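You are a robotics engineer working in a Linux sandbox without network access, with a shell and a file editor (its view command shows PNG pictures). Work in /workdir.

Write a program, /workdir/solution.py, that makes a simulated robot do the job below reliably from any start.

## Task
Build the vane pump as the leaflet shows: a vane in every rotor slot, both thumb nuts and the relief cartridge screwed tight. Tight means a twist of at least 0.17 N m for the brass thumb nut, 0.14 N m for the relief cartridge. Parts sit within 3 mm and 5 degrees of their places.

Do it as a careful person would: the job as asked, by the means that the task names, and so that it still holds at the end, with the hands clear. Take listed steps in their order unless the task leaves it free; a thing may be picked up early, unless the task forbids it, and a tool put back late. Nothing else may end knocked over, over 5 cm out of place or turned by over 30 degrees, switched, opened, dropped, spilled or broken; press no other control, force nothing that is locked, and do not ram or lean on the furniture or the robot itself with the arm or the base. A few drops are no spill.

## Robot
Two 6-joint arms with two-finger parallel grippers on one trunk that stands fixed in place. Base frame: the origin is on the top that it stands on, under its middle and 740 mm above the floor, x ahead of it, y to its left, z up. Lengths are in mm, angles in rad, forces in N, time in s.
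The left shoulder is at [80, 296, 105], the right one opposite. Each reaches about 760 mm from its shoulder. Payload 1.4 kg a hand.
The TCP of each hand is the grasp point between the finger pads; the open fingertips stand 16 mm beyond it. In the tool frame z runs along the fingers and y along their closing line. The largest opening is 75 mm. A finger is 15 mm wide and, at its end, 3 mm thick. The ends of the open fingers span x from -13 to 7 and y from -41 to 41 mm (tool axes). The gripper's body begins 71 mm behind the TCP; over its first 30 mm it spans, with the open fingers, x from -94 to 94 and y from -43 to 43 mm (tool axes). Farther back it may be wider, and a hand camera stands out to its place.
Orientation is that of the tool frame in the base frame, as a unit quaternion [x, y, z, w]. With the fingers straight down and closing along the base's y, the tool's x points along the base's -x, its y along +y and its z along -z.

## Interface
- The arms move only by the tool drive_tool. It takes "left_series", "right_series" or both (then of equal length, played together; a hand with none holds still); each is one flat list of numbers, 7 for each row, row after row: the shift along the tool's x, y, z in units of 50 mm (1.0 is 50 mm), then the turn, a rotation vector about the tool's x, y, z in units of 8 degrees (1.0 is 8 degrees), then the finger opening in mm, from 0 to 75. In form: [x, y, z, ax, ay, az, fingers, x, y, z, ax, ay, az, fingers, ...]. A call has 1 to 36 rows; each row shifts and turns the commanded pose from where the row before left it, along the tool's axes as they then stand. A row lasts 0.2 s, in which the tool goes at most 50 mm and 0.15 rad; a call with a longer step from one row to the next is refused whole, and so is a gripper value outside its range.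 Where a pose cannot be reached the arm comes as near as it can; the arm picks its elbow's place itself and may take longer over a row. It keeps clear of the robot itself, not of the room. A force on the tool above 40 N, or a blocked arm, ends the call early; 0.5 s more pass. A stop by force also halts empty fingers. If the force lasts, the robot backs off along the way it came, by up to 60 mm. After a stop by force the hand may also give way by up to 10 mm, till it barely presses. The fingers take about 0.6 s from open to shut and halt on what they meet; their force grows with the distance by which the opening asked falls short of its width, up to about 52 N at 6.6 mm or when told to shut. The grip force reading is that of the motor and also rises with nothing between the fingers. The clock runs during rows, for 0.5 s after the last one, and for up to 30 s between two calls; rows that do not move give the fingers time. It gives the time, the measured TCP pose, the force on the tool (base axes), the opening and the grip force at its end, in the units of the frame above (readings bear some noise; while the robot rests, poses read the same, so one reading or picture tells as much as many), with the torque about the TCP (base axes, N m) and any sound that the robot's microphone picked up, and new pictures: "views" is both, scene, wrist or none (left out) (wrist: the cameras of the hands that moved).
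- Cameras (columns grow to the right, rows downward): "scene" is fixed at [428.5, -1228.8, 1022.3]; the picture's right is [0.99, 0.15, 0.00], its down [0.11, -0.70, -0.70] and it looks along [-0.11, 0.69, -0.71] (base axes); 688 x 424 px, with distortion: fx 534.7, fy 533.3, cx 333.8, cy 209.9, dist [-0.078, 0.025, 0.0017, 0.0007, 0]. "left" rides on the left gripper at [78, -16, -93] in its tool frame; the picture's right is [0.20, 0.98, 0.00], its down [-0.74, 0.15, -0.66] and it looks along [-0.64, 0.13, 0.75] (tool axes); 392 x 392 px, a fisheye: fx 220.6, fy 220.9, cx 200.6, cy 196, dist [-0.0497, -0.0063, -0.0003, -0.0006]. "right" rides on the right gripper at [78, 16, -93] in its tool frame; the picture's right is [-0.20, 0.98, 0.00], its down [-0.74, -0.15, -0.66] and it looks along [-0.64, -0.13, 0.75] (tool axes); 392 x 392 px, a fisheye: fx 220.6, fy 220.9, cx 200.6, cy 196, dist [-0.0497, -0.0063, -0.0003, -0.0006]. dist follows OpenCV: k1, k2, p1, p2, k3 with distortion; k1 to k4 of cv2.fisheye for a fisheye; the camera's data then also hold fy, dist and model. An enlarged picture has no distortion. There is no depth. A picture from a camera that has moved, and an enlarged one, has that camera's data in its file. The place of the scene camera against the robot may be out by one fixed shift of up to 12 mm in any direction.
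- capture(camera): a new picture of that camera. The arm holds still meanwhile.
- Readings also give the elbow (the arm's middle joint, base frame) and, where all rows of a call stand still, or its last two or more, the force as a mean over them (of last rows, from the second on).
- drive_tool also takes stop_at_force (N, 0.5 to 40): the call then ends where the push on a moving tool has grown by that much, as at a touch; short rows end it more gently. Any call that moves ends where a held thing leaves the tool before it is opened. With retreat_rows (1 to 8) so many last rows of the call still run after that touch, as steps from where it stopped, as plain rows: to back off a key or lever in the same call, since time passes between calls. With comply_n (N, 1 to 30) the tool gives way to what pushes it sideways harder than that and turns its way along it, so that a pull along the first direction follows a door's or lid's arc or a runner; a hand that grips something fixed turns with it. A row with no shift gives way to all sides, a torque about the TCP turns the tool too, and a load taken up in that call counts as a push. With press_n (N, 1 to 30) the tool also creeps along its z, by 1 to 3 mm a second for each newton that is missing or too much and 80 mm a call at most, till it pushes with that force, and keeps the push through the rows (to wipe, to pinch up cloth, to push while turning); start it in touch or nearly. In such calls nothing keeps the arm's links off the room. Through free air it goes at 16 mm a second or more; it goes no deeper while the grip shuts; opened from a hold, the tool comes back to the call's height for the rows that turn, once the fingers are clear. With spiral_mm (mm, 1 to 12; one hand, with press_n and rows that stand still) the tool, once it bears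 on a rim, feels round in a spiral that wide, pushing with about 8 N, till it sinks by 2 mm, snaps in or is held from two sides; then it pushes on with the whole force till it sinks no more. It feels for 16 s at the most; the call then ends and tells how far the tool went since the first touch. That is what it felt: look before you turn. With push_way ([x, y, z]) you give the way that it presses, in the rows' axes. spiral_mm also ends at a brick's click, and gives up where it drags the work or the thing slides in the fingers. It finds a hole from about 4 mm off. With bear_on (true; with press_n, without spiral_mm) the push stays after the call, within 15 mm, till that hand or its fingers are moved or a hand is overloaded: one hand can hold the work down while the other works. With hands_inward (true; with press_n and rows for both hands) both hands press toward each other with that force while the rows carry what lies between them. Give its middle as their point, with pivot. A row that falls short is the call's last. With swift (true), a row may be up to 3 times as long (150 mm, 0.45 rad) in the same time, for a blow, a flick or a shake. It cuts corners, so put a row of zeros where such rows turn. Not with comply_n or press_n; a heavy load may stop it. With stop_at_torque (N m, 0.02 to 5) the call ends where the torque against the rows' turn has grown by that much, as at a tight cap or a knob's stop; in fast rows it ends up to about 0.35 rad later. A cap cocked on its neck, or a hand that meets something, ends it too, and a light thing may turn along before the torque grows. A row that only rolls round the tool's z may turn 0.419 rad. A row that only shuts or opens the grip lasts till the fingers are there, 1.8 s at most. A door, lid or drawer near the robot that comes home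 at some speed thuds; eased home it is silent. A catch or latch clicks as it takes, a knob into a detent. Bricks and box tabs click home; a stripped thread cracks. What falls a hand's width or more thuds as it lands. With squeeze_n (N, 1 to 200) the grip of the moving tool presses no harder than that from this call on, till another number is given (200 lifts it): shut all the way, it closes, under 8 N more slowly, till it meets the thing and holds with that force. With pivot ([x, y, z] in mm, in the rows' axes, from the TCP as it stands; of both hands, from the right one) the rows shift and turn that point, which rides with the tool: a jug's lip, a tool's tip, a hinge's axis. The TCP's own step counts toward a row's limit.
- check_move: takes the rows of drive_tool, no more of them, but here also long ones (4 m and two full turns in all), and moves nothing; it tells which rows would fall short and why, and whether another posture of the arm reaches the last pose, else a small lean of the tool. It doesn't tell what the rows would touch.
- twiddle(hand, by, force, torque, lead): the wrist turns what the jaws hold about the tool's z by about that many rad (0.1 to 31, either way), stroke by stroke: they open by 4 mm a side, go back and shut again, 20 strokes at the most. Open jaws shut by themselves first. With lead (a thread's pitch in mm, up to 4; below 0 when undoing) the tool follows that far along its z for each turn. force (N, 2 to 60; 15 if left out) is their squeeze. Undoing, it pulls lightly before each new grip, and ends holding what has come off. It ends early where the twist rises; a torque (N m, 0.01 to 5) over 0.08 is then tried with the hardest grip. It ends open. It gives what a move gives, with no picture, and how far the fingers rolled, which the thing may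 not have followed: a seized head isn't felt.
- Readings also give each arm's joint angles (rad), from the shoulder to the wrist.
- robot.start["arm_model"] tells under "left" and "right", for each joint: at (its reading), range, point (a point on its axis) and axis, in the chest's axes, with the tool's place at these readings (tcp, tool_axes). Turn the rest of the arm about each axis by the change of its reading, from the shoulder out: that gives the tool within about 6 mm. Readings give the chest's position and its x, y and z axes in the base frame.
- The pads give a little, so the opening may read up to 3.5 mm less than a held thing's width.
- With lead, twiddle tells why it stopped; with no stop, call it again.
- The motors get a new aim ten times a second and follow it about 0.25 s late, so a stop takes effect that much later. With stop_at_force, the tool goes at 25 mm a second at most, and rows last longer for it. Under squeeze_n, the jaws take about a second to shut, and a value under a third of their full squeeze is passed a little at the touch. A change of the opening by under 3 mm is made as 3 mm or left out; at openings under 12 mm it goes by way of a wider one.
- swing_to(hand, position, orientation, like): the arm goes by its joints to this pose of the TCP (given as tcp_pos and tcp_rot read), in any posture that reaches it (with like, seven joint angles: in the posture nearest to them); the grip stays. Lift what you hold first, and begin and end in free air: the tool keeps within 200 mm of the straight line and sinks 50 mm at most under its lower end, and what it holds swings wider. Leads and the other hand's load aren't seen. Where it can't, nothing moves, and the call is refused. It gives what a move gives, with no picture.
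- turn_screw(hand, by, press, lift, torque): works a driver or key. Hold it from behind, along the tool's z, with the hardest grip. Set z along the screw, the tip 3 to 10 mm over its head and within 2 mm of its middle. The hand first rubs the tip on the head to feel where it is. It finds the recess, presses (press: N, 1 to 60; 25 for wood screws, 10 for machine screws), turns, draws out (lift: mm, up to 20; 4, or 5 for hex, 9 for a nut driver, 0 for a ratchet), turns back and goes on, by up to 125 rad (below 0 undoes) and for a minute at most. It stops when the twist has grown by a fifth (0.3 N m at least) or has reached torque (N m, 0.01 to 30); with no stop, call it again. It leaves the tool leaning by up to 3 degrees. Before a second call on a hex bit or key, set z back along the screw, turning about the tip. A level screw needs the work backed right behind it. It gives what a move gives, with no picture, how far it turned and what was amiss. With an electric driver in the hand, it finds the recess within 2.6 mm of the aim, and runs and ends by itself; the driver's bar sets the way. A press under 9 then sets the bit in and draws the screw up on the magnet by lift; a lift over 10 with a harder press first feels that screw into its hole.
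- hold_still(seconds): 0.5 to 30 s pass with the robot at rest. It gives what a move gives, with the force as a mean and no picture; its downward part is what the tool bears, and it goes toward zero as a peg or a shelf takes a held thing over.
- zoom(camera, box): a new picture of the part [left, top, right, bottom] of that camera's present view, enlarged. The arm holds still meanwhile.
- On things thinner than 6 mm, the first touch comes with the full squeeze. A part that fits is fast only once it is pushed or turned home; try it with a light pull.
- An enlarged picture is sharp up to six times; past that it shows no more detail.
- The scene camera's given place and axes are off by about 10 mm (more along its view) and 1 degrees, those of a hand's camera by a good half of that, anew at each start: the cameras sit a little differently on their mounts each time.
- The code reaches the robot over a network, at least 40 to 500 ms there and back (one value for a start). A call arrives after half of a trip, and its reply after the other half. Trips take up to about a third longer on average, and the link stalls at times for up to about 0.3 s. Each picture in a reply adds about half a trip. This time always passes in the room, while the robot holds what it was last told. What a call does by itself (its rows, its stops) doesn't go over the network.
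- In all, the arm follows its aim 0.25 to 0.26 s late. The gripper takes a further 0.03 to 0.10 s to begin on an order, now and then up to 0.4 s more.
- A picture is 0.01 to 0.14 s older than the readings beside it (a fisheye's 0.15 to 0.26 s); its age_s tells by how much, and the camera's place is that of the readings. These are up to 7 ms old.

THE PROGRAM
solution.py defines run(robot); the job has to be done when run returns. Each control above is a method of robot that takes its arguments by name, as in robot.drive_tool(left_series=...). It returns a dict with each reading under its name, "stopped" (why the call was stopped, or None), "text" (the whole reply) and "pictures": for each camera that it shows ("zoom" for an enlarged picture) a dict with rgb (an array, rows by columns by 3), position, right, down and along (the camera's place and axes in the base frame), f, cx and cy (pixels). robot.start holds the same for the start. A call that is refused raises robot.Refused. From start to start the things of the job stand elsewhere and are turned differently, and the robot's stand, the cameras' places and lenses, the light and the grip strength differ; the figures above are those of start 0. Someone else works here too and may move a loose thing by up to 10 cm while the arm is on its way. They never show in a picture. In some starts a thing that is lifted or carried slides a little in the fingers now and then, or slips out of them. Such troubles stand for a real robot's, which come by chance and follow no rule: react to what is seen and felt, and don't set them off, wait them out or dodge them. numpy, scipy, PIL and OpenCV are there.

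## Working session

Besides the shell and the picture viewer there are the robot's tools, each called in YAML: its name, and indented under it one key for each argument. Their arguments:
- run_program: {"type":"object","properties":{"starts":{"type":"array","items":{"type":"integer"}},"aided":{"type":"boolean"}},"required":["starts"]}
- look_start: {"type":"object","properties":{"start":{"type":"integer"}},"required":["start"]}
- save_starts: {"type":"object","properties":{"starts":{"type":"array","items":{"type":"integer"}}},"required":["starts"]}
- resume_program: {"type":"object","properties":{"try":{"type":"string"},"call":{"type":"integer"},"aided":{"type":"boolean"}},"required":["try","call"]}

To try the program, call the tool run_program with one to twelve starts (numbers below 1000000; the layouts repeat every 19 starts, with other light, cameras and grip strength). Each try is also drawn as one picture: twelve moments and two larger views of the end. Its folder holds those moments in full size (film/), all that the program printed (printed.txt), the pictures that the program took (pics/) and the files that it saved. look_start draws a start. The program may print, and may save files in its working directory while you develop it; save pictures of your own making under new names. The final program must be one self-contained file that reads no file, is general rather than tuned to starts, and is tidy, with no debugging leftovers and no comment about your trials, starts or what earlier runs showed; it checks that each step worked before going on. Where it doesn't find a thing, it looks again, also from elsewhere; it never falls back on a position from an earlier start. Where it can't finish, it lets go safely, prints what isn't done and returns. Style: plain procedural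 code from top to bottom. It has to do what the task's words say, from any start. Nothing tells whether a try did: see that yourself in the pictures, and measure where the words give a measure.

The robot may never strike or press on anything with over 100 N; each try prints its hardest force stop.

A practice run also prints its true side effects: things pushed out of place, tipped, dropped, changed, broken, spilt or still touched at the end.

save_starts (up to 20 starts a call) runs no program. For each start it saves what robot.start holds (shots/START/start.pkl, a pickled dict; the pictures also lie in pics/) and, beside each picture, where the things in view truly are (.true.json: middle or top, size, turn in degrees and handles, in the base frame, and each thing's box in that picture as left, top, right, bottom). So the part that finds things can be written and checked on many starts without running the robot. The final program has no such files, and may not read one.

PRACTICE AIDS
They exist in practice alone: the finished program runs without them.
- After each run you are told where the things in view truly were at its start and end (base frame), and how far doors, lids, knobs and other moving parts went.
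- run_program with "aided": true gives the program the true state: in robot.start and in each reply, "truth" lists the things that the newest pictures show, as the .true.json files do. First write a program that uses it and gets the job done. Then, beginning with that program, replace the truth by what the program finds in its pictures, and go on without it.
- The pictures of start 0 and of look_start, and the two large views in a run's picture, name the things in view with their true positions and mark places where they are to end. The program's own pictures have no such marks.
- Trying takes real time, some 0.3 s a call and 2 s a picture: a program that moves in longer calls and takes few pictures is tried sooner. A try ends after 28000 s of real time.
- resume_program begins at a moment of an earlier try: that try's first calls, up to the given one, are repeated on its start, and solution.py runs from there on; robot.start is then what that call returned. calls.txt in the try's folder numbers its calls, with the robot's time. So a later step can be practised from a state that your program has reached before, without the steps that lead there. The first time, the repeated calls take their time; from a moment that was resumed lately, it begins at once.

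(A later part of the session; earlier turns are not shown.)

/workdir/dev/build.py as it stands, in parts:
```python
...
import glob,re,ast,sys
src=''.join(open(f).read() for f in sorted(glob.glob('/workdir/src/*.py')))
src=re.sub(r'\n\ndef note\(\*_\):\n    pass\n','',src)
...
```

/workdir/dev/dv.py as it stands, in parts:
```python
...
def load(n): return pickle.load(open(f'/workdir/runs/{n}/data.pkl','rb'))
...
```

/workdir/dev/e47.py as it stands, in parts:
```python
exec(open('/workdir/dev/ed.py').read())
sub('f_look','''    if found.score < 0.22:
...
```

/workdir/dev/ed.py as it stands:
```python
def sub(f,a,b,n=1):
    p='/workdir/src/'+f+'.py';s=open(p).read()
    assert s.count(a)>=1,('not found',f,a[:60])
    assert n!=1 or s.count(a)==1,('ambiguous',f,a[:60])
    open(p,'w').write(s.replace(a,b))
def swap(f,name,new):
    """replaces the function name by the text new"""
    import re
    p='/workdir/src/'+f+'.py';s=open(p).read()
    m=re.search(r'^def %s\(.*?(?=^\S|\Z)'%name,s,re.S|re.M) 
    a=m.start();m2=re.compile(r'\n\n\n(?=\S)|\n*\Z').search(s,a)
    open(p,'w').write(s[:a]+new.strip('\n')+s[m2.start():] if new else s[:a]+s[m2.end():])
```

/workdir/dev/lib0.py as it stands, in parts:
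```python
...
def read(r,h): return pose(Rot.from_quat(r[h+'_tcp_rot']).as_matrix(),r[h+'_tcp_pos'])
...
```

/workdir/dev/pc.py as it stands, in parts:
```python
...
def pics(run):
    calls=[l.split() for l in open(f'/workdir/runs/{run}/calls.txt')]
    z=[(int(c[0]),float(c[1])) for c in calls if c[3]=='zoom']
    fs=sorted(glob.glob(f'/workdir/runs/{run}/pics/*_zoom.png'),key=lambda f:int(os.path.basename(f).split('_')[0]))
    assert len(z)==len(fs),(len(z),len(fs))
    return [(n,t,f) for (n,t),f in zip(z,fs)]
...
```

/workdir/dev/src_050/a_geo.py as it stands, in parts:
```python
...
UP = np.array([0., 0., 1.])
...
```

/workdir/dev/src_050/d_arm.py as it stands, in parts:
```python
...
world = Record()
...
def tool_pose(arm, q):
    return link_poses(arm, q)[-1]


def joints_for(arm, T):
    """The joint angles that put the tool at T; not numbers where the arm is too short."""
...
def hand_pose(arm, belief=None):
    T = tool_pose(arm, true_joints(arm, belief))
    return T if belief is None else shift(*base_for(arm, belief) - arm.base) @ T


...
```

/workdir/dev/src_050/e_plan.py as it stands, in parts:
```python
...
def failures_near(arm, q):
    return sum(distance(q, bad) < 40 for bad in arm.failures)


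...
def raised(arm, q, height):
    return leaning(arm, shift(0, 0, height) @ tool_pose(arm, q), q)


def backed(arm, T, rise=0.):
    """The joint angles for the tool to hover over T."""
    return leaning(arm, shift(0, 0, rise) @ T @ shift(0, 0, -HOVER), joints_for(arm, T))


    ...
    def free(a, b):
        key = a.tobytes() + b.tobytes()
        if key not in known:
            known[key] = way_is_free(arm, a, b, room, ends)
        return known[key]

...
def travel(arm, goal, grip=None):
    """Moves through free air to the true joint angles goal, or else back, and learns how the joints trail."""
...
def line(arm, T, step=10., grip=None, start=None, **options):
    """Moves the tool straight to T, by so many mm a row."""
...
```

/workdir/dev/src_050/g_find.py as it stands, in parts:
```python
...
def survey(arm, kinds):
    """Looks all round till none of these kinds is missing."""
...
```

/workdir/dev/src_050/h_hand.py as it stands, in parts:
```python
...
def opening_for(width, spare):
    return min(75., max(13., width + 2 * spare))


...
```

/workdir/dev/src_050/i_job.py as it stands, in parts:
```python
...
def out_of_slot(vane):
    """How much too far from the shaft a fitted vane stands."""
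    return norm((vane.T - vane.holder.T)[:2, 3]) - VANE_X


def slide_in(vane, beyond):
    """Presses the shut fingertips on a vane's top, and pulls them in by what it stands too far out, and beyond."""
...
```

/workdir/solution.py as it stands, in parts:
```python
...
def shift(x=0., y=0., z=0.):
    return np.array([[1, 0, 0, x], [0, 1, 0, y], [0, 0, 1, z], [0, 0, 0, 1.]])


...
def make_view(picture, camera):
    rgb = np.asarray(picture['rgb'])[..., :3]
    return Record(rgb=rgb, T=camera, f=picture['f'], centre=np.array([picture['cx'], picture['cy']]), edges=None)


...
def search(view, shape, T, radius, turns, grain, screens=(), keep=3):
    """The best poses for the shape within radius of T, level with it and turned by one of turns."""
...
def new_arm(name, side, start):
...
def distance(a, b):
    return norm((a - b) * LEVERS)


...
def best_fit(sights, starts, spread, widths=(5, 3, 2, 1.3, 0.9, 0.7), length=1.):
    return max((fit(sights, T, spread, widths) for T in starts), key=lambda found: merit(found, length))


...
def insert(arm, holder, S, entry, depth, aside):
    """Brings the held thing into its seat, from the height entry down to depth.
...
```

```bash
cd /workdir; grep -n "^def " src/*.py | awk -F: '{print $1": "$3}' | cut -c1-110; python - <<'E'
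import re
s=open('/workdir/solution.py').read()
for f in ['travel','cheapest','pick','permitted','look_for','spot_things','slide_in']:
    m=re.search(r'^def %s\(.*?(?=^def |\Z)'%f,s,re.S|re.M)
    print(m.group(0) if m else 'none '+f)
E
```

```text
src/a_geo.py: def pose(p=(0, 0, 0), turn=(0, 0, 0))
src/a_geo.py: def shift(x=0., y=0., z=0.)
src/a_geo.py: def rot_x(a)
src/a_geo.py: def rot_y(a)
src/a_geo.py: def rot_z(a)
src/a_geo.py: def twist(T)
src/a_geo.py: def moved(T, points)
src/a_geo.py: def yaw_of(T)
src/a_geo.py: def tilt_of(T)
src/a_geo.py: def wrap(a, period=2 * PI)
src/a_geo.py: def unit(v)
src/a_geo.py: def blend(A, B, s)
src/a_geo.py: def edge_rows(a, b, n1, n2, crease, step, sunk=0.)
src/a_geo.py: def solid(*levels, step=2.)
src/a_geo.py: def mark(outline, z, normal=UP, step=2.)
src/a_geo.py: def hole(rim, foot, z, depth, step=2.)
src/a_geo.py: def unmarked(shape)
src/a_geo.py: def placed(T, shape)
src/a_geo.py: def joined(*shapes)
src/a_geo.py: def corners_of(shape)
src/a_geo.py: def circle(r, n=24, x=0., y=0., phase=0.)
src/a_geo.py: def rectangle(length, width, x=0., y=0.)
src/a_geo.py: def bevelled(outline, z0, z1, bevel, step=2.)
src/a_geo.py: def capped(outline, z0, z1, bevel, step=2.)
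src/a_geo.py: def prism(outline, z0, z1, step=2.)
src/a_geo.py: def knurled(tips, valleys, teeth, z0, z1, bevel, step=2.)
src/a_geo.py: def band(radius, z)
src/a_geo.py: def hidden(eye, points, solids, slack=0.3)
src/b_shapes.py: def lozenge(grow)
src/b_shapes.py: def stud_holes(z)
src/b_shapes.py: def pump_shape()
src/b_shapes.py: def plate_shape()
src/b_shapes.py: def ring_shape()
src/b_shapes.py: def cover_shape()
src/b_shapes.py: def rotor_shape()
src/b_shapes.py: def vane_shape()
src/b_shapes.py: def holder_shape()
src/b_shapes.py: def block_shape()
src/b_shapes.py: def nut_shape()
src/b_shapes.py: def cartridge_shape()
src/b_shapes.py: def leaflet_shape()
src/b_shapes.py: def fingers_shape(opening)
src/b_shapes.py: def kind_of(name, shape, period=2 * PI, **more)
src/b_shapes.py: def lying(kind, angle, middle, **more)
src/c_vision.py: def make_view(picture, camera)
src/c_vision.py: def slopes(rgb)
src/c_vision.py: def project(view, points)
src/c_vision.py: def in_picture(view, uv, margin=2)
src/c_vision.py: def sample(image, uv)
src/c_vision.py: def seen_edges(eye, shape, T, screens=())
src/c_vision.py: def picture_edges(view)
src/c_vision.py: def pair_edges(view, rows, T, reach)
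src/c_vision.py: def pair_weights(pairs, moves, width)
src/c_vision.py: def fit(sights, T, spread, widths=(5, 3, 2, 1.3, 0.9, 0.7), anchor=None)
src/c_vision.py: def top_view(view, centre, half, z, grain)
src/c_vision.py: def direction_maps(rgb, real)
src/c_vision.py: def search(view, shape, T, radius, turns, grain, screens=(), keep=3)
src/d_arm.py: def other_arm(arm)
src/d_arm.py: def arms_by_nearness(point)
src/d_arm.py: def link_poses(arm, q)
src/d_arm.py: def tool_pose(arm, q)
src/d_arm.py: def joints_for(arm, T)
src/d_arm.py: def joint_torques(frames, point, force, first=0)
src/d_arm.py: def joint_errors(arm, q, belief=None)
src/d_arm.py: def true_joints(arm, belief=None)
src/d_arm.py: def base_for(arm, belief=None)
src/d_arm.py: def hand_pose(arm, belief=None)
src/d_arm.py: def slack(arm, q)
src/d_arm.py: def camera_pose(picture)
src/d_arm.py: def read_joints(arm, reply)
src/d_arm.py: def take_reading(reply)
src/d_arm.py: def new_arm(name, side, start)
src/d_arm.py: def row_between(T, U, opening)
src/d_arm.py: def fell_short(reply)
src/d_arm.py: def send(arm, aims, grip=None, **options)
src/d_arm.py: def anchor(arm)
src/e_plan.py: def bounds(points, yaw=0., grow=0.)
src/e_plan.py: def level_bounds(z)
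src/e_plan.py: def balls_between(a, b, radius, n)
src/e_plan.py: def moved_balls(T, balls)
src/e_plan.py: def ball_gap(a, b)
src/e_plan.py: def link_balls(arm, frames)
src/e_plan.py: def hand_balls(arm, opening, load=None)
src/e_plan.py: def bulk_points(kind)
src/e_plan.py: def trunk()
src/e_plan.py: def room_for(arm, opening=None, but=(), floor=CLUTTER)
src/e_plan.py: def solid_gaps(balls, room)
src/e_plan.py: def gaps(arm, q, room, first=2)
src/e_plan.py: def distance(a, b)
src/e_plan.py: def failures_near(arm, q)
src/e_plan.py: def way_is_free(arm, a, b, room, ends)
src/e_plan.py: def bearing_of(arm, point)
src/e_plan.py: def leant(arm, T, lean)
src/e_plan.py: def leaning(arm, T, otherwise)
src/e_plan.py: def raised(arm, q, height)
src/e_plan.py: def backed(arm, T, rise=0.)
src/e_plan.py: def permitted(arm, T, opening)
src/e_plan.py: def tucked(swing, roll=0.)
src/e_plan.py: def route(arm, goal, start=None)
src/e_plan.py: def load_droop(arm, q)
src/e_plan.py: def follow(arm, path, grip=None, **options)
src/e_plan.py: def sweep(arm, way, grip)
src/e_plan.py: def travel(arm, goal, grip=None)
src/e_plan.py: def line(arm, T, step=10., grip=None, start=None, **options)
src/e_plan.py: def nudge(arm, step, boost=0., rows=2)
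src/e_plan.py: def settle(arm, goal, point, tolerance, tries=10)
src/e_plan.py: def set_grip(arm, opening, **options)
src/f_look.py: def lens_pixels(lens, rays)
src/f_look.py: def lens_rays(lens, pixels)
src/f_look.py: def enlarge(name, lens, camera, points)
src/f_look.py: def look(arm, points, hand=None)
src/f_look.py: def box_points(T, size)
src/f_look.py: def calibrate_mount(arm)
src/f_look.py: def pump_pose(belief=None)
src/f_look.py: def levelled(T, z=0.)
src/f_look.py: def believe(belief, covariance)
src/f_look.py: def learn(arm, found, expected, rows=range(6))
src/f_look.py: def new_thing(kind, T, doubt)
src/f_look.py: def things_of(kind)
src/f_look.py: def seen_at(arm, thing, T, doubt=0.)
src/f_look.py: def vanes_in(thing)
src/f_look.py: def screens_for(arm, thing=None)
src/f_look.py: def points_of(thing, grow=0.)
src/f_look.py: def view_joints(arm, point, away, lean=0., side=0., roll=0.)
src/f_look.py: def go_to_view(arm, point, away, rolls=(0, 0.8, -0.8, 1.6, -1.6))
src/f_look.py: def merit(found, length)
src/f_look.py: def best_fit(sights, starts, spread, widths=(5, 3, 2, 1.3, 0.9, 0.7), length=1.)
src/f_look.py: def sight_pump(arm)
src/f_look.py: def colours_at(view, T, points)
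src/f_look.py: def top_colour(view, T)
src/f_look.py: def shows_in_pocket(view, T)
src/f_look.py: def seen_in_slot(view, T)
src/f_look.py: def sight_thing(arm, thing, radius=10., turn=0.1, view=None)
src/f_look.py: def lose(thing)
src/f_look.py: def sight_or_lose(arm, thing, radius, turn=0.1)
src/f_look.py: def sight_below(arm, thing)
src/f_look.py: def holds(arm)
src/f_look.py: def sight_held(arm, known=True, least=0.1)
src/f_look.py: def calibrate_arm(arm)
src/f_look.py: def note(*_)
src/g_find.py: def blobs(mask, least)
src/g_find.py: def pumps_in(view, screens)
src/g_find.py: def leaflet_in(view, screens, T, radius)
src/g_find.py: def wide_view(arm)
src/g_find.py: def scene_view(points)
src/g_find.py: def find_pump_and_leaflet()
src/g_find.py: def sight_leaflet(arm)
src/g_find.py: def survey_joints(swing, far)
src/g_find.py: def missing(kind)
src/g_find.py: def bench_map(arm, view)
src/g_find.py: def identify(arm, name, place, thing=None)
src/g_find.py: def spot_things(arm)
src/g_find.py: def survey(arm, kinds)
src/g_find.py: def count_vanes(arm, holder)
src/g_find.py: def prepare(robot)
src/g_find.py: def ready_arms()
src/h_hand.py: def opening_for(width, spare)
src/h_hand.py: def grasps_of(kind, tilts=TILTS, makeshift=False)
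src/h_hand.py: def strain(arm, poses, least)
src/h_hand.py: def cheapest(arm, options, spare, but, least, hover=False)
src/h_hand.py: def takes(arm, thing, T, grasps)
src/h_hand.py: def puts(arm, thing, seats, rise, grasps, least=0.5)
src/h_hand.py: def present_grasp(arm)
src/h_hand.py: def park(arm)
src/h_hand.py: def pick(arm, thing, grasp)
src/h_hand.py: def release(arm)
src/h_hand.py: def lift(arm, rise)
src/h_hand.py: def let_go(arm, rise)
src/h_hand.py: def height_over(arm, seat)
src/h_hand.py: def leading_point(arm)
src/h_hand.py: def dip_step(arm, q, depth)
src/h_hand.py: def wrist_step(arm, point, way)
src/h_hand.py: def dip(arm, depth)
src/h_hand.py: def dip_till_borne(arm, seat)
src/h_hand.py: def lower_to(arm, seat, height, step=5.)
src/h_hand.py: def carry_over(arm, seat, height)
src/h_hand.py: def line_up(arm, seat, height, gap)
src/h_hand.py: def sight_seat(arm, holder, S)
src/h_hand.py: def offer(arm, holder, S, entry, aside=(0, 0))
src/h_hand.py: def insert(arm, holder, S, entry, depth, aside)
src/h_hand.py: def set_down(arm, seat)
src/h_hand.py: def free_seats(arm, thing)
src/h_hand.py: def put_back(arm)
src/i_job.py: def loose(kind)
src/i_job.py: def make_way(arm)
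src/i_job.py: def look_for(kind)
src/i_job.py: def approach(arm, thing)
src/i_job.py: def onward_grasps(thing, holder, seats)
src/i_job.py: def plan_relay(mover, thing, onward, makeshift)
src/i_job.py: def fingertips_on(arm, thing, lean, roll)
src/i_job.py: def free_pulls(arm, thing, room)
src/i_job.py: def drag(arm, thing)
src/i_job.py: def relay(thing, onward)
src/i_job.py: def fetch(thing, holder, seats)
src/i_job.py: def turn_over(thing)
src/i_job.py: def see_how_it_lies(thing)
src/i_job.py: def nearest_loose(kind)
src/i_job.py: def fitted(kind)
src/i_job.py: def fitted_at(kind, S)
src/i_job.py: def vane_pose(view, seat)
src/i_job.py: def height_on_seat(thing)
src/i_job.py: def leave_on_seat()
src/i_job.py: def draw_inward(arm, rotor)
src/i_job.py: def fit_part(thing, holder, seats)
src/i_job.py: def stack(kind, height)
src/i_job.py: def loose_vanes()
src/i_job.py: def out_of_slot(vane)
src/i_job.py: def slide_in(vane, beyond)
src/i_job.py: def fit_vane(number)
src/j_screw.py: def hand_at(thing, yaw, sink=0.)
src/j_screw.py: def joints_at(arm, thing, yaw, sink=0.)
src/j_screw.py: def stroke_yaws(arm, thing)
src/j_screw.py: def turn_through(arm, thing, yaws, sink=0., **options)
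src/j_screw.py: def yaws_passed(arm, thing, yaws)
src/j_screw.py: def run_down(arm, thing, yaws)
src/j_screw.py: def open_round(arm, thing)
src/j_screw.py: def turn_back(arm, thing, yaws, first)
src/j_screw.py: def close_on(arm, thing, squeeze)
src/j_screw.py: def twist_felt(arm, thing, yaw)
src/j_screw.py: def tighten(arm, thing, yaw)
src/j_screw.py: def screw_home(arm, thing, yaws)
src/j_screw.py: def screw_tight(thing)
src/j_screw.py: def start_nut(S)
src/j_screw.py: def fit_nut(x)
src/j_screw.py: def fit_cartridge()
src/k_run.py: def look_round()
src/k_run.py: def free_hand(arm)
src/k_run.py: def attempt(step, *arguments)
src/k_run.py: def withdraw()
src/k_run.py: def lay_down()
src/k_run.py: def run(robot)
def travel(arm, goal, grip=None):
    """Moves through free air to the true joint angles goal, or else back, and learns how the joints trail."""
    origin = true_joints(arm)
    for _ in range(3):
        start = true_joints(arm)
        way = None if np.isnan(goal[0]) else route(arm, goal)
        if way is None:
            raise Trouble('the %s arm finds no free way' % arm.name)
        if sweep(arm, way, grip):
            last_leg = goal - [start, start, *way][-2]
            short = (goal - true_joints(arm)).clip(-0.012, 0.012) * (abs(last_leg) > 0.04)
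            arm.bias = arm.bias + 0.12 * short
            arm.friction = (arm.friction + 0.06 * short * arm.heading).clip(0.6 * FRICTION, 1.5 * FRICTION)
            return
    arm.failures.append(goal)
    sweep(arm, route(arm, origin) or [], None)
    raise Trouble('the %s arm fell short' % arm.name)



def cheapest(arm, options, spare, but, least, hover=False):
    """Yields those options in which the arm clears the table, and all else by least, the cheapest first.

    The fingers are open by spare on each side. With least below zero, a joint may be at its stop.
    """
    priced = [(strain(arm, option.poses, 0.012 if least > 0 else -0.008), option) for option in options]
    rooms = {width: room_for(arm, opening_for(width, spare), but, 0) for width in {option.width for option in options}}
    priced = [(price + option.price, option) for price, option in priced if price is not None]
    for price, option in sorted(priced, key=lambda pair: pair[0]):
        postures = [joints_for(arm, T) for T in option.poses] + [backed(arm, option.poses[0])] * hover
        free = np.min([gaps(arm, q, rooms[option.width]) for q in postures], axis=0)
        if free[0] < min(least, 0.3) or free[1:].min() < least:
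            continue
        from_robot = gaps(arm, postures[0], rooms[option.width], 5)[[1, 2, 3, -1]].min()
        if from_robot > 55 or permitted(arm, option.poses[0], opening_for(option.width, spare)):
            yield Record(price=price, G=option.G, width=option.width, seat=option.seat)



def pick(arm, thing, grasp):
    """Takes the thing by the grasp and lifts it."""
    name, G = thing.kind.name, grasp.G
    anchor(arm)
    arm.failures.append(joints_for(arm, thing.T @ G))
    travel(arm, backed(arm, thing.T @ G), opening_for(grasp.width, 7))
    before = thing.T
    sight_below(arm, thing)
    if norm((thing.T - before)[:2, 3]) > 9 and not any(takes(arm, thing, thing.T, [grasp])):
        raise Trouble('the %s lies otherwise than it seemed' % name)
    T = thing.T @ G
    line(arm, T @ shift(0, 0, -22), 12)
    line(arm, shift(0, 0, 2) @ T, 7, start=T @ shift(0, 0, -22))
    sight_or_lose(arm, thing, 4, 0.04)
    T = thing.T @ G
    if settle(arm, joints_for(arm, T), (0, 0, 14), (1.3, 0.9, 0.025, 0.025)) > 3:
        raise Trouble('the fingers did not get round the ' + name)
    set_grip(arm, 0, squeeze_n=200)
    in_hand = inv(hand_pose(arm)) @ thing.T
    least = min(thing.kind.width, grasp.width)  # a thing that is gripped askew may turn in line
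    width = np.clip(arm.width + 1, least, grasp.width)
    if abs(arm.width + 1 - width) > min(2 + width / 12, 0.5 * width):
        thing.doubt = 15.
        raise Trouble('the fingers did not close on the ' + name)
    arm.held, thing.gripped, thing.in_hand, thing.holder = thing, arm.width, shift(0, -in_hand[1, 3]) @ in_hand, None
    if thing.rest is None:
        line(arm, shift(0, 0, thing.kind.entry + 10) @ T, 5)
    else:
        line(arm, shift(0, 0, 14) @ T, 5)
        line(arm, tool_pose(arm, backed(arm, T, 12)), 15)
    sight_held(arm, known=False, least=0.2)
    arm.failures.pop()



def permitted(arm, T, opening):
    """Whether the robot, which keeps clear of itself, lets the tool come down to T and move about there."""
    q = joints_for(arm, T)
    low, high = (p - joint_errors(arm, p) for p in (q, raised(arm, q, 60)))
    stops = [arm.aim, np.r_[0, high[1:]], high]
    poses = [tool_pose(arm, p) for a, b in zip(stops, stops[1:]) for p in np.linspace(a, b, 10, endpoint=False)]
    tests = [tool_pose(arm, p + [swing, 0, 0, 0, 0, 0])
             for p in (high, (high + low) / 2, low) for swing in (0.035, -0.035)]
    tests += [shift(x, y) @ tool_pose(arm, low) for x, y in circle(10, 6)]
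    rows = [row_between(A, B, opening) for A, B in zip(poses + tests, poses[1:] + tests)]
    text = world.robot.check_move(**{arm.name + '_series': sum(rows, [])})['text']
    short = text.split('(')[0].replace(',', ' ').split()
    return not any(str(len(rows) - k) in short for k in range(len(tests)))



def look_for(kind):
    """The loose things of this kind.

    While none is known, it looks where one was lost, then all round, and then closely round that place and the trunk.
    """
    lost = [world.last_seen[kind.name]] if kind.name in world.last_seen else []
    nooks = [np.r_[spot, 0] for x, y, _ in lost for spot in circle(110, 6, x, y)]
    nooks += [np.array([x, y, 0.]) for x, y in ((20, 130), (140, 0), (20, -130))]
    looks = [*product(arms_by_nearness(lost[0]) if lost else (), lost), (world.main, None), (world.helper, None)]
    for arm, spot in looks + [(arms_by_nearness(spot)[0], spot) for spot in nooks]:
        if loose(kind):
            break
        make_way(arm)
        if spot is None:
            survey(arm, [kind])
        elif go_to_view(arm, spot, 330):
            spot_things(arm)
    if not loose(kind):
        raise Trouble('the %s is nowhere to be seen' % kind.name)
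    return loose(kind)



def spot_things(arm):
    """Looks for the missing things from where the arm is."""
    wide = wide_view(arm)
    places, tints, real = bench_map(arm, wide)
    for kind, _, score, (least, most), has_tint in SOUGHT:
        mask = cv2.morphologyEx((has_tint(*tints) & real).astype(np.uint8), cv2.MORPH_CLOSE, np.ones((3, 3)))
        mask = cv2.morphologyEx(mask, cv2.MORPH_OPEN, np.ones((2, 2)))
        for area, middle in blobs(mask, least / CELL ** 2):
            place = places[round(middle[1]), round(middle[0])]
            taken = any(norm(t.T[:2, 3] - place[:2]) < 0.5 * t.kind.radius + 12 + 25 * (t.kind.name == kind.name)
                        for t in (things_of(kind) if kind.name in world.last_seen else world.things[2:]))
            if area * CELL ** 2 > most or taken or not missing(kind):
                continue
            lies_as, found = identify(arm, kind.name, place)
            if found.score > score and found.length > 150:
                new_thing(lies_as, levelled(found.T, lies_as.rest), 2 + arm.doubt + norm(wide.T[:3, 3] - place) / 50)



def slide_in(vane, beyond):
    """Presses the shut fingertips on a vane's top, and pulls them in by what it stands too far out, and beyond."""
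    arm, rotor = world.main, vane.holder
    S, outward = inv(rotor.T) @ vane.T, unit((vane.T - rotor.T)[:3, 3] * [1, 1, 0])
    set_grip(arm, 0)
    hand = hand_pose(arm)
    lean = np.clip(-hand[2, 0] / 0.08, -1, 1)
    lowest = np.array([5.4 * lean, 0, 16])
    for gap in (10, 3, 3):
        top = sight_seat(arm, rotor, S)[:3, 3] + 24 * UP + 3 * abs(lean) * outward
        q = joints_for(arm, shift(*top - moved(hand, lowest)) @ hand)
        q -= dip_step(arm, q, gap)
        if distance(q, true_joints(arm)) > 6:
            line(arm, tool_pose(arm, q), 5)
        settle(arm, q, lowest, VANE.tolerance)
    dip(arm, 12)
    inward = wrist_step(arm, top, -outward)
    goal, pull = moved(hand_pose(arm), lowest) @ outward - out_of_slot(vane) - beyond, 0
    while pull < 45 and (left := moved(hand_pose(arm), lowest) @ outward - goal) > 0.7:
        send(arm, list(np.linspace(arm.aim, arm.aim + (left + 1) * inward, 3)))
        pull += left + 1
    line(arm, hand, 8)
    height_on_seat(vane)
```

```bash
cd /workdir; python - <<'E'
import re
s=open('/workdir/solution.py').read()
for f in ['strain','failures_near','backed','raised','sweep','fit_vane','attempt','new_arm','height_on_seat','sight_thing','out_of_slot']:
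    m=re.search(r'^def %s\(.*?(?=^def |\Z)'%f,s,re.S|re.M)
    print(m.group(0).rstrip() if m else 'none '+f)
E
grep -n "last_seen" solution.py | head; grep -n "^world" -A3 solution.py | head -12
```

```text
def strain(arm, poses, least):
    """A price for the postures that these tool poses call for; None if a joint has less than least to spare."""
    price = 0
    for T in poses:
        q = joints_for(arm, T) if T[2, 2] < -0.5 else [np.nan]
        spare = slack(arm, q)
        if spare < least:
            return None
        awkward = 0.1 * abs(q[5]) + 6 * max(0, 0.06 - spare) + max(0, 0.7 - q[2]) + 2 * (PI - tilt_of(T))
        price = max(price, awkward + failures_near(arm, q))
    return price
def failures_near(arm, q):
    return sum(distance(q, bad) < 40 for bad in arm.failures)
def backed(arm, T, rise=0.):
    """The joint angles for the tool to hover over T."""
    return leaning(arm, shift(0, 0, rise) @ T @ shift(0, 0, -HOVER), joints_for(arm, T))
def raised(arm, q, height):
    return leaning(arm, shift(0, 0, height) @ tool_pose(arm, q), q)
def sweep(arm, way, grip):
    """Moves through the joint angles of a way, easing in and out of each leg. Tells whether all went as commanded."""
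    path, anchored = [true_joints(arm)], arm.anchored
    for q in way:
        leg = q - path[-1]
        n = int(max(distance(path[-1], q) / 42, abs(leg).max() / 0.12)) + 2
        path += [path[-1] + leg * sin(PI / 2 * (k + 1) / (n + 1)) ** 2 / sin(PI / 2 * n / (n + 1)) ** 2
                 for k in range(n)]
    if fell_short(follow(arm, path[1:] + path[-1:], grip)):
        return False
    if anchored and abs(arm.read - arm.aim - load_droop(arm, path[-1])).max() < 0.06:
        return True
    anchor(arm)
    return False
def fit_vane(number):
    """Puts a vane into one of the rotor's empty slots, so that the others stay easy to fill."""
    rotor = fitted(ROTOR)[0]
    if VANE.name in world.last_seen:  # a lost vane may have got into a slot after all
        make_way(world.main)
        count_vanes(world.main, rotor)
    if len(fitted(VANE)) >= number:
        return
    vanes = loose_vanes()
    vanes = [vane for vane in vanes if vane.rest is None] or vanes
    away = inv(rotor.T) @ rot_z(bearing_of(world.main, rotor.T[:3, 3]))[:, 0]  # a dip drifts toward the arm
    slots = [S @ shift(0.2 + 0.35 * S[:, 0] @ away) for S in IN_SLOT if not fitted_at(VANE, S)]
    slots = [[S, S @ rot_z(PI)] for S in slots]
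    slots = [seats for seats in slots if vanes[0].rest is not None or norm((seats[0] - vanes[0].seat)[:2, 3]) < 5]
    make_way(world.main)
    onward = [onward_grasps(vanes[0], rotor, seats) for seats in slots]
    best = [[next(takes(world.main, vane, vane.T, grasps), None) for grasps in onward] for vane in vanes]
    prices = np.array([[take.price if take else 99 for take in row] for row in best])
    i, j = min(zip(*linear_sum_assignment(prices)), key=lambda pair: prices[pair])
    fit_part(vanes[i], rotor, slots[j])
    for beyond in (2, 3, 4, 2, 3, 5):
        if out_of_slot(vanes[i]) > 2:
            slide_in(vanes[i], beyond)
    if out_of_slot(vanes[i]) > 3:
        world.flaws.append('vane %d stands %.1f mm too far out in its slot' % (number, out_of_slot(vanes[i])))


# ---------------------------------------------------------------- screwing
# The hand stands upright over the thing and turns it in strokes; its yaw falls as it tightens.
def attempt(step, *arguments):
    """Does a step, and does it again after trouble. Tells whether it worked."""
    for again in range(7):
        try:
            for arm in world.arms if again else ():
                free_hand(arm)
            step(*arguments)
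            return True
        except (Trouble, world.robot.Refused, ValueError) as trouble:
            print('Trouble: %s.' % trouble)
    return False
def new_arm(name, side, start):
    foot = np.round(start['chest position']) + [60, 300 * side, 0]
    arm = Record(name=name, side=side, foot=foot, base=foot, grip=75., held=None, doubt=25., lessons=[], failures=[],
                 anchored=True, play=np.zeros(6), bias=np.zeros(6), heading=np.zeros(6), friction=FRICTION.copy(),
                 lens=start['pictures'][name], slots=slice(3, 12) if side > 0 else slice(12, 21))
    arm.read = arm.aim = read_joints(arm, start)
    arm.mount = inv(tool_pose(arm, arm.read)) @ camera_pose(arm.lens)
    return arm
def height_on_seat(thing):
    """Measures how high over its seat the thing sits. It is lost if it isn't there."""
    arm, kind = world.main, thing.kind
    seat = sight_seat(arm, thing.holder, thing.seat)
    view = look(arm, np.r_[points_of(thing, 4), points_of(thing, 4) + kind.entry * UP])
    if kind is VANE:
        T = vane_pose(view, seat)
        found = Record(T=seat if T is None else T, score=T is not None)
    else:
        starts = [shift(0, 0, h) @ seat @ spin for h in np.arange(0, kind.entry + 2, 2.5) for spin in kind.spins]
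        found = best_fit([(view, kind.shape, screens_for(arm, thing))], starts, (1.5, 0.7, 2, 0.02, 0.02, 0.03))
    if found.score < 0.28:
        lose(thing)
        raise Trouble('the %s is not on its seat' % kind.name)
    thing.T, thing.rest = found.T, None
    return (inv(seat) @ found.T)[2, 3]
def sight_thing(arm, thing, radius=10., turn=0.1, view=None):
    """Measures a thing that stands level on the table or in its holder. Tells whether it is there."""
    if thing in vanes_in(thing.holder):
        view = look(arm, points_of(thing, 38))
        return sight_thing(arm, thing.holder, radius, turn / 2, view) and shows_in_pocket(view, thing.T)
    kind, T = thing.kind, levelled(thing.T, thing.T[2, 3] if thing.seen_by is arm or thing.rest is None else thing.rest)
    view = view or look(arm, points_of(thing, radius))
    shape = joined(kind.shape, *[placed(vane.seat, VANE.shape) for vane in vanes_in(thing)])
    screens = screens_for(arm, thing)
    grain = max(0.3, 1.5 * norm(view.T[:3, 3] - T[:3, 3]) / view.f)
    steps = int(min(turn, kind.period / 2) * kind.radius / (2 * grain))
    turns = np.arange(-steps, steps + 1) * 2 * grain / kind.radius
    starts = [U @ spin for _, U in search(view, shape, T, radius, turns, grain, screens, 2) for spin in kind.spins]
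    spread = (3, 3, 2.5, 0.1 if kind.rolls else 0.012, 0.012, 0.1)
    found = best_fit([(view, shape, screens)], starts, spread, (7, 5, 3, 2, 1.3, 0.9, 0.7))
    if found.score < min(0.22, 0.035 * radius):  # between the fingers, a thing lies in the hand's shadow
        return False
    if kind.rolls:
        own = found.T @ kind.turned
        found.T = own @ rot_z(np.arctan(own[2, 1] / own[2, 0])) @ inv(kind.turned)
    found.T = found.T @ rot_z(kind.period * round(wrap(yaw_of(T) - yaw_of(found.T)) / kind.period))
    if thing.rest is not None:
        learn(arm, found, lambda belief, T: levelled(T, thing.rest), (2, 4) if kind.rolls else (2, 3, 4))
    seen_at(arm, thing, found.T, max(0., (norm((view.T - T)[:3, 3]) - 220) / 35))
    for twin in things_of(kind):
        if twin is not thing and twin.holder is None and norm((twin.T - thing.T)[:3, 3]) < kind.radius + twin.doubt:
            world.things.remove(twin)
    return True
def out_of_slot(vane):
    """How much too far from the shaft a fitted vane stands."""
    return norm((vane.T - vane.holder.T)[:2, 3]) - VANE_X
1360:    world.last_seen[thing.kind.name] = thing.T[:3, 3] * [1, 1, 0]
1543:    kinds = [kind for kind in [row[0] for row in SOUGHT] + FALLEN * (name in world.last_seen) if kind.name == name]
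1568:                        for t in (things_of(kind) if kind.name in world.last_seen else world.things[2:]))
1602:    world.robot, world.things, world.last_seen, world.scene = robot, [], {}, robot.start['pictures']['scene']
1919:    lost = [world.last_seen[kind.name]] if kind.name in world.last_seen else []
2076:        if kind.name in world.last_seen and thing.rest is not None:
2218:    if VANE.name in world.last_seen:  # a lost vane may have got into a slot after all
614:world = Record()
615-
616-
617-def other_arm(arm):
```

```bash
cd /workdir; python - <<'E'
exec(open('/workdir/dev/ed.py').read())
sub('h_hand',"""    travel(arm, backed(arm, thing.T @ G), opening_for(grasp.width, 7))
    before = thing.T
""","""    hover = backed(arm, thing.T @ G)
    cramped = failures_near(arm, hover) % 2  # where the robot keeps the arm from there, it hovers lower
    travel(arm, raised(arm, arm.failures[-1], 60) if cramped else hover, opening_for(grasp.width, 7))
    before = thing.T
""")
sub('h_hand',"""        line(arm, tool_pose(arm, backed(arm, T, 12)), 15)
""","""        line(arm, tool_pose(arm, raised(arm, joints_for(arm, T), 60) if cramped else backed(arm, T, 12)), 15)
""")
sub('h_hand',"""        if free[0] < min(least, 0.3) or free[1:].min() < least:
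""","""        if free[0] < min(least, 0.3) or free[1:].min() < least or hover and failures_near(arm, postures[-1]) > 2:
""")
sub('g_find',"""            if found.score > score and found.length > 150:
""","""            needed = max(score * 0.87 ** world.misses.count(kind.name), min(score, 0.24))
            if found.score > needed and found.length > 150:
""")
sub('g_find','''"""Looks for the missing things from where the arm is."""''','''"""Looks for the missing things from where the arm is. The oftener one was missed, the fainter it may show."""''')
sub('i_job',"""            survey(arm, [kind])
""","""            world.misses += [kind.name] * (kind.name not in world.last_seen or kind.name in world.misses)
            survey(arm, [kind])
""")
sub('i_job',"""def slide_in(vane, beyond):""","""def slide_in(vane, hand, beyond, outside):""")
sub('i_job',"""    hand = hand_pose(arm)
    lean = np.clip""","""    lean = np.clip""")
sub('i_job',"""24 * UP + 3 * abs(lean) * outward""","""24 * UP + outside * abs(lean) * outward""")
sub('i_job',"""    for beyond in (2, 3, 4, 2, 3, 5):
        if out_of_slot(vanes[i]) > 2:
            slide_in(vanes[i], beyond)
""","""    hand = hand_pose(world.main)
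    for beyond, outside in ((2, 3), (3, 0), (4, 3), (3, -3), (3, 0), (5, -2)):
        if out_of_slot(vanes[i]) > 2:
            slide_in(vanes[i], hand, beyond, outside)
""")
E
grep -n "world.last_seen, world.scene" -A2 src/g_find.py; grep -n "^HOVER\|HOVER =" src/*.py; grep -n "def distance" -A4 src/e_plan.py; grep -n "def survey(" -A14 src/g_find.py; grep -n "def leaning" -A8 src/e_plan.py
```

```text
181:    world.robot, world.things, world.last_seen, world.scene = robot, [], {}, robot.start['pictures']['scene']
182-    world.arms = [new_arm('left', 1, robot.start), new_arm('right', -1, robot.start)]
183-    believe(np.r_[0, 0, 0, USUAL_ERRORS, USUAL_ERRORS], np.diag(np.r_[40, 40, 0.1, ERROR_SPREAD, ERROR_SPREAD] ** 2))
src/e_plan.py:11:HOVER = 45.
102:def distance(a, b):
103-    return norm((a - b) * LEVERS)
104-
105-
106-def failures_near(arm, q):
155:def survey(arm, kinds):
156-    """Looks all round till none of these kinds is missing."""
157-    for far, swing in product((False, True), (0.3, -0.5, -1.3, -2., 1.1)):
158-        q = survey_joints(arm.side * swing, far)
159-        if any(map(missing, kinds)) and gaps(arm, q, room_for(arm)).min() > MARGIN and route(arm, q) is not None:
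160-            travel(arm, q)
161-            spot_things(arm)
162-
163-
164-def count_vanes(arm, holder):
165-    """Notes the vanes that stand in their holder or in the rotor. It looks from more sides while some are missing."""
166-    in_rotor = holder.kind is ROTOR
167-    for rolls in ((0, 0.8, -0.8), (1.6, 0.8), (-1.6, -0.8)):
168-        if (len(things_of(VANE)) < 8 and go_to_view(arm, holder.T[:3, 3], 230, rolls)
169-                and sight_thing(arm, holder, 20, 0.1)):
131:def leaning(arm, T, otherwise):
132-    """The joint angles that put the tool at T, leaning it outward where they must."""
133-    postures = (joints_for(arm, leant(arm, T, lean)) for lean in np.arange(0, 0.9, 0.05))
134-    return next((q for q in postures if slack(arm, q) > 0), otherwise)
135-
136-
137-def raised(arm, q, height):
138-    return leaning(arm, shift(0, 0, height) @ tool_pose(arm, q), q)
139-
```

```bash
cd /workdir; python - <<'E'
exec(open('/workdir/dev/ed.py').read())
sub('g_find',"""    world.arms = [new_arm('left', 1, robot.start), new_arm('right', -1, robot.start)]
""","""    world.arms, world.misses = [new_arm('left', 1, robot.start), new_arm('right', -1, robot.start)], []
""")
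sub('h_hand',"# where the robot keeps the arm from there, it hovers lower","# where the arm did not get there, it hovers straight above")
sub('i_job',"""            world.misses += [kind.name] * (kind.name not in world.last_seen or kind.name in world.misses)
            survey(arm, [kind])
""","""            world.misses += [] if lost and kind.name not in world.misses else [kind.name]
            survey(arm, [kind])
""")
E
python dev/build.py solution.py; python -m py_compile solution.py; diff dev/final_050.py solution.py; ls -d tries/* 2>/dev/null | tail -14; ls
```

```text
2486 lines; longest 120
UNDEFINED in solid {'step'}
unused _
unused in search {'score'}
1559c1559
<     """Looks for the missing things from where the arm is."""
---
>     """Looks for the missing things from where the arm is. The oftener one was missed, the fainter it may show."""
1572c1572,1573
<             if found.score > score and found.length > 150:
---
>             needed = max(score * 0.87 ** world.misses.count(kind.name), min(score, 0.24))
>             if found.score > needed and found.length > 150:
1603c1604
<     world.arms = [new_arm('left', 1, robot.start), new_arm('right', -1, robot.start)]
---
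>     world.arms, world.misses = [new_arm('left', 1, robot.start), new_arm('right', -1, robot.start)], []
1659c1660
<         if free[0] < min(least, 0.3) or free[1:].min() < least:
---
>         if free[0] < min(least, 0.3) or free[1:].min() < least or hover and failures_near(arm, postures[-1]) > 2:
1701c1702,1704
<     travel(arm, backed(arm, thing.T @ G), opening_for(grasp.width, 7))
---
>     hover = backed(arm, thing.T @ G)
>     cramped = failures_near(arm, hover) % 2  # where the arm did not get there, it hovers straight above
>     travel(arm, raised(arm, arm.failures[-1], 60) if cramped else hover, opening_for(grasp.width, 7))
1725c1728
<         line(arm, tool_pose(arm, backed(arm, T, 12)), 15)
---
>         line(arm, tool_pose(arm, raised(arm, joints_for(arm, T), 60) if cramped else backed(arm, T, 12)), 15)
1927a1931
>             world.misses += [] if lost and kind.name not in world.misses else [kind.name]
2190c2194
< def slide_in(vane, beyond):
---
> def slide_in(vane, hand, beyond, outside):
2195d2198
<     hand = hand_pose(arm)
2199c2202
<         top = sight_seat(arm, rotor, S)[:3, 3] + 24 * UP + 3 * abs(lean) * outward
---
>         top = sight_seat(arm, rotor, S)[:3, 3] + 24 * UP + outside * abs(lean) * outward
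2235c2238,2239
<     for beyond in (2, 3, 4, 2, 3, 5):
---
>     hand = hand_pose(world.main)
>     for beyond, outside in ((2, 3), (3, 0), (4, 3), (3, -3), (3, 0), (5, -2)):
2237c2241
<             slide_in(vanes[i], beyond)
---
>             slide_in(vanes[i], hand, beyond, outside)
__pycache__
dev
mont.py
pics
runs
shots
solution.py
src
start0
v
```

```bash
cd /workdir; python - <<'E'
exec(open('/workdir/dev/ed.py').read())
sub('i_job',"""[] if lost and kind.name not in world.misses else [kind.name]""","""[] if lost else [kind.name]""")
sub('h_hand',"""    arm.failures.append(joints_for(arm, thing.T @ G))
    hover = backed(arm, thing.T @ G)
    cramped = failures_near(arm, hover) % 2  # where the arm did not get there, it hovers straight above
    travel(arm, raised(arm, arm.failures[-1], 60) if cramped else hover, opening_for(grasp.width, 7))
""","""    q = joints_for(arm, thing.T @ G)
    cramped = count_near(arm.blocked, q) % 2  # where the arm could not hover behind a grasp, it hovers straight above
    arm.failures.append(q)
    arm.blocked.append(q)
    travel(arm, raised(arm, q, 60) if cramped else backed(arm, thing.T @ G), opening_for(grasp.width, 7))
    arm.blocked.pop()
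""")
sub('h_hand',"""hover and failures_near(arm, postures[-1]) > 2""","""hover and count_near(arm.blocked, postures[0]) > 2""")
sub('e_plan',"""def failures_near(arm, q):
    return sum(distance(q, bad) < 40 for bad in arm.failures)""","""def count_near(postures, q):
    return sum(distance(q, other) < 40 for other in postures)""")
import re,glob
for f in glob.glob('/workdir/src/*.py'):
    s=open(f).read()
    t=s.replace('failures_near(arm, ','count_near(arm.failures, ')
    if t!=s: open(f,'w').write(t); print(f)
sub('d_arm',"""                 lens=start['pictures'][name], slots""","""                 blocked=[], lens=start['pictures'][name], slots""")
E
python dev/build.py solution.py; python -m py_compile solution.py; diff dev/final_050.py solution.py; grep -n "failures_near\|count_near\|cheapest(" solution.py; ls runs | tail -14
```

```text
/workdir/src/h_hand.py
/workdir/src/f_look.py
2488 lines; longest 120
UNDEFINED in solid {'step'}
unused _
unused in search {'score'}
731c731
<                  lens=start['pictures'][name], slots=slice(3, 12) if side > 0 else slice(12, 21))
---
>                  blocked=[], lens=start['pictures'][name], slots=slice(3, 12) if side > 0 else slice(12, 21))
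887,888c887,888
< def failures_near(arm, q):
<     return sum(distance(q, bad) < 40 for bad in arm.failures)
---
> def count_near(postures, q):
>     return sum(distance(q, other) < 40 for other in postures)
1257c1257
<     if slack(arm, q) < 0.01 + arm.doubt / 300 or failures_near(arm, q):
---
>     if slack(arm, q) < 0.01 + arm.doubt / 300 or count_near(arm.failures, q):
1559c1559
<     """Looks for the missing things from where the arm is."""
---
>     """Looks for the missing things from where the arm is. The oftener one was missed, the fainter it may show."""
1572c1572,1573
<             if found.score > score and found.length > 150:
---
>             needed = max(score * 0.87 ** world.misses.count(kind.name), min(score, 0.24))
>             if found.score > needed and found.length > 150:
1603c1604
<     world.arms = [new_arm('left', 1, robot.start), new_arm('right', -1, robot.start)]
---
>     world.arms, world.misses = [new_arm('left', 1, robot.start), new_arm('right', -1, robot.start)], []
1644c1645
<         price = max(price, awkward + failures_near(arm, q))
---
>         price = max(price, awkward + count_near(arm.failures, q))
1659c1660
<         if free[0] < min(least, 0.3) or free[1:].min() < least:
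---
>         if free[0] < min(least, 0.3) or free[1:].min() < least or hover and count_near(arm.blocked, postures[0]) > 2:
1700,1701c1701,1706
<     arm.failures.append(joints_for(arm, thing.T @ G))
<     travel(arm, backed(arm, thing.T @ G), opening_for(grasp.width, 7))
---
>     q = joints_for(arm, thing.T @ G)
>     cramped = count_near(arm.blocked, q) % 2  # where the arm could not hover behind a grasp, it hovers straight above
>     arm.failures.append(q)
>     arm.blocked.append(q)
>     travel(arm, raised(arm, q, 60) if cramped else backed(arm, thing.T @ G), opening_for(grasp.width, 7))
>     arm.blocked.pop()
1725c1730
<         line(arm, tool_pose(arm, backed(arm, T, 12)), 15)
---
>         line(arm, tool_pose(arm, raised(arm, joints_for(arm, T), 60) if cramped else backed(arm, T, 12)), 15)
1927a1933
>             world.misses += [] if lost else [kind.name]
2190c2196
< def slide_in(vane, beyond):
---
> def slide_in(vane, hand, beyond, outside):
2195d2200
<     hand = hand_pose(arm)
2199c2204
<         top = sight_seat(arm, rotor, S)[:3, 3] + 24 * UP + 3 * abs(lean) * outward
---
>         top = sight_seat(arm, rotor, S)[:3, 3] + 24 * UP + outside * abs(lean) * outward
2235c2240,2241
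<     for beyond in (2, 3, 4, 2, 3, 5):
---
>     hand = hand_pose(world.main)
>     for beyond, outside in ((2, 3), (3, 0), (4, 3), (3, -3), (3, 0), (5, -2)):
2237c2243
<             slide_in(vanes[i], beyond)
---
>             slide_in(vanes[i], hand, beyond, outside)
887:def count_near(postures, q):
1257:    if slack(arm, q) < 0.01 + arm.doubt / 300 or count_near(arm.failures, q):
1645:        price = max(price, awkward + count_near(arm.failures, q))
1649:def cheapest(arm, options, spare, but, least, hover=False):
1660:        if free[0] < min(least, 0.3) or free[1:].min() < least or hover and count_near(arm.blocked, postures[0]) > 2:
1672:    return cheapest(arm, options, 7, [thing, thing.holder], 3, hover=True)
1680:    return cheapest(arm, options, 4, [thing] + things_of(HOLDER) * (thing.kind is VANE), least)
1702:    cramped = count_near(arm.blocked, q) % 2  # where the arm could not hover behind a grasp, it hovers straight above
048_start197
049_start6
050_start196
050_start199
050_start200
050_start201
050_start203
050_start205
050_start206
050_start207
050_start209
050_start211
050_start212
050_start217
```

```bash
cd /workdir; ls runs/050_start209/pics | sed -n 1,400p | grep -E "^(05[5-9]|07[01]|50[0-9]|523)" | head -30; grep -n "def make_view" -A10 solution.py; grep -n "def identify" -A18 solution.py; grep -n "def best_fit" -A14 solution.py; grep -n -i "cover" runs/050_start209/*.txt | head -8; cat dev/pc.py | head -30
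```

```text
055_zoom.json
055_zoom.png
056_zoom.json
056_zoom.png
058_zoom.json
058_zoom.png
059_zoom.json
059_zoom.png
423:def make_view(picture, camera):
424-    rgb = np.asarray(picture['rgb'])[..., :3]
425-    return Record(rgb=rgb, T=camera, f=picture['f'], centre=np.array([picture['cx'], picture['cy']]), edges=None)
426-
427-
428-def slopes(rgb):
429-    """How steeply the colour changes at each pixel, and in which direction."""
430-    smooth = cv2.GaussianBlur(np.asarray(rgb, np.float32), (0, 0), 0.7)
431-    gx, gy = (cv2.Scharr(smooth, cv2.CV_32F, dx, 1 - dx, scale=1 / 32) for dx in (1, 0))
432-    xx, xy, yy = (gx * gx).sum(2), (gx * gy).sum(2), (gy * gy).sum(2)
433-    return np.sqrt(np.hypot(xx - yy, 2 * xy)), 0.5 * np.arctan2(2 * xy, xx - yy)
1538:def identify(arm, name, place, thing=None):
1539-    """Fits the thing of that name, turned any way, to an enlarged picture of the place.
1540-
1541-    Once it has been lost, it may also have fallen over. Returns the kind that fits best, and its fit.
1542-    """
1543-    kinds = [kind for kind in [row[0] for row in SOUGHT] + FALLEN * (name in world.last_seen) if kind.name == name]
1544-    radius = 12 + kinds[0].radius / 3
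1545-    size = 2 * kinds[0].radius + radius
1546-    view = look(arm, box_points(shift(*place), (size, size, 30 if len(kinds) == 1 else size)))
1547-    screens, fits = screens_for(arm, thing), []
1548-    for kind in kinds:
1549-        grain = max(kind.radius / 50, 1.5 * norm(view.T[:3, 3] - place) / view.f)
1550-        T, turns = shift(*place[:2], kind.rest), np.arange(0, kind.period, 2 * grain / kind.radius)
1551-        starts = [U @ spin for _, U in search(view, kind.shape, T, radius, turns, grain, screens)
1552-                  for spin in kind.spins]
1553-        spread = (5, 5, 3 + arm.doubt / 3, 0.1 if kind.rolls else 0.02, 0.02, 0.1)
1554-        fits.append((kind, best_fit([(view, kind.shape, screens)], starts, spread, (7, 5, 3, 2, 1.3, 0.9, 0.7))))
1555-    return max(fits, key=lambda pair: merit(pair[1], 150))
1556-
1282:def best_fit(sights, starts, spread, widths=(5, 3, 2, 1.3, 0.9, 0.7), length=1.):
1283-    return max((fit(sights, T, spread, widths) for T in starts), key=lambda found: merit(found, length))
1284-
1285-
1286-def sight_pump(arm):
1287-    """Measures where the pump is against the hand, and learns from it. Tells whether it was seen."""
1288-    pump = world.pump
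1289-    pump.T = pump_pose()
1290-    view = look(arm, points_of(pump, 3 + min(pump.doubt + arm.doubt, 25)))
1291-    screens = screens_for(arm, pump)
1292-    sights, T = [(view, PUMP.shape, screens)], pump_pose()
1293-    found = fit(sights, T, (4, 4, 4, 0.03, 0.03, 0.03), (8, 5, 3, 2, 1.3, 0.9, 0.7))
1294-    if found.score < 0.33 or arm.doubt > 3:
1295-        starts = [U for z in (0, -arm.doubt / 3, arm.doubt / 3)
1296-                  for _, U in search(view, PUMP.shape, shift(0, 0, z) @ T, 15 + pump.doubt + arm.doubt,
runs/050_start209/printed.txt:1:Trouble: the cover is nowhere to be seen.
runs/050_start209/printed.txt:2:Trouble: the cover is nowhere to be seen.
runs/050_start209/printed.txt:3:Trouble: the cover is nowhere to be seen.
runs/050_start209/printed.txt:4:Trouble: the cover is nowhere to be seen.
runs/050_start209/printed.txt:5:Trouble: the cover is nowhere to be seen.
runs/050_start209/printed.txt:6:Trouble: the cover is nowhere to be seen.
runs/050_start209/printed.txt:7:Trouble: the cover is nowhere to be seen.
runs/050_start209/printed.txt:8:Not done: cover, first thumb nut, second thumb nut, relief cartridge.
import cv2,glob,numpy as np,os,sys
def pics(run):
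    calls=[l.split() for l in open(f'/workdir/runs/{run}/calls.txt')]
    z=[(int(c[0]),float(c[1])) for c in calls if c[3]=='zoom']
    fs=sorted(glob.glob(f'/workdir/runs/{run}/pics/*_zoom.png'),key=lambda f:int(os.path.basename(f).split('_')[0]))
    assert len(z)==len(fs),(len(z),len(fs))
    return [(n,t,f) for (n,t),f in zip(z,fs)]
def sheet(items,out='/workdir/v/a.png',size=420,cols=3):
    ims=[]
    for label,f in items:
        i=cv2.imread(f);s=size/max(i.shape[:2]);i=cv2.resize(i,None,fx=s,fy=s,interpolation=cv2.INTER_AREA)
        c=np.zeros((size,size,3),np.uint8);c[:i.shape[0],:i.shape[1]]=i[:size,:size]
        cv2.putText(c,label,(5,20),0,0.55,(0,255,255),2);ims.append(c)
    while len(ims)%cols: ims.append(ims[0]*0)
    cv2.imwrite(out,np.vstack([np.hstack(ims[k:k+cols]) for k in range(0,len(ims),cols)]))
if __name__=='__main__':
    run,a,b=sys.argv[1],int(sys.argv[2]),int(sys.argv[3])
    sheet([(f'{n} {t}s',f) for n,t,f in pics(run) if a<=n<=b][:12])
```

```bash
cd /workdir; cat > dev/c209.py <<'E'
import sys,json,numpy as np,cv2
sys.path.insert(0,'/workdir');sys.path.insert(0,'/workdir/dev')
import solution as S
from pc import pics
for n,t,f in pics('050_start209'):
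    if n not in (57,71,500,507,523): continue
    d=json.load(open(f[:-4]+'.json')); d=d.get('camera',d)
    d['rgb']=cv2.imread(f)[...,::-1]
    T=np.eye(4);T[:3,0],T[:3,1],T[:3,2],T[:3,3]=d['right'],d['down'],d['along'],d['position']
    v=S.make_view(d,T)
    h,w=v.rgb.shape[:2]
    ray=T[:3,:3]@np.array([(w/2-d['cx'])/d['f'],(h/2-d['cy'])/d['f'],1])
    place=T[:3,3]+ray*(10-T[2,3])/ray[2]
    k=S.COVER;radius=12+k.radius/3
    grain=max(k.radius/50,1.5*np.linalg.norm(T[:3,3]-place)/v.f)
    res=[]
    for z in (0,-20,20):
        p=T[:3,3]+ray*(10+z-T[2,3])/ray[2]
        U0=S.shift(*p[:2],k.rest+z)
        st=[U@sp for _,U in S.search(v,k.shape,U0,radius,np.arange(0,k.period,2*grain/k.radius),grain,[]) for sp in k.spins]
        F=S.best_fit([(v,k.shape,[])],st,(5,5,5,0.02,0.02,0.1),(7,5,3,2,1.3,0.9,0.7))
        res.append((round(F.score,2),round(F.length),F.T[:3,3].round()))
    print(n,place.round(),res,flush=True)
E
timeout 60 python dev/c209.py
```

```text
57 [147. 210.  10.] [(np.float64(0.19), 899, array([143., 226.,   2.])), (np.float64(0.15), 848, array([150., 251., -14.])), (np.float64(0.18), 911, array([141., 215.,   9.]))]
71 [151. 211.  10.] [(np.float64(0.22), 1058, array([146., 224.,   9.])), (np.float64(0.2), 1053, array([147., 229.,   5.])), (np.float64(0.22), 1060, array([145., 220.,  11.]))]
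500 [147. 210.  10.] [(np.float64(0.2), 891, array([143., 222.,   5.])), (np.float64(0.16), 860, array([149., 249., -11.])), (np.float64(0.2), 898, array([142., 217.,   7.]))]
507 [149. 214.  10.] [(np.float64(0.21), 859, array([133., 223.,   3.])), (np.float64(0.17), 831, array([142., 249., -12.])), (np.float64(0.15), 886, array([130., 207.,  12.]))]
523 [153. 214.  10.] [(np.float64(0.23), 1067, array([147., 224.,   9.])), (np.float64(0.21), 1062, array([148., 228.,   5.])), (np.float64(0.23), 1068, array([146., 220.,  12.]))]
```

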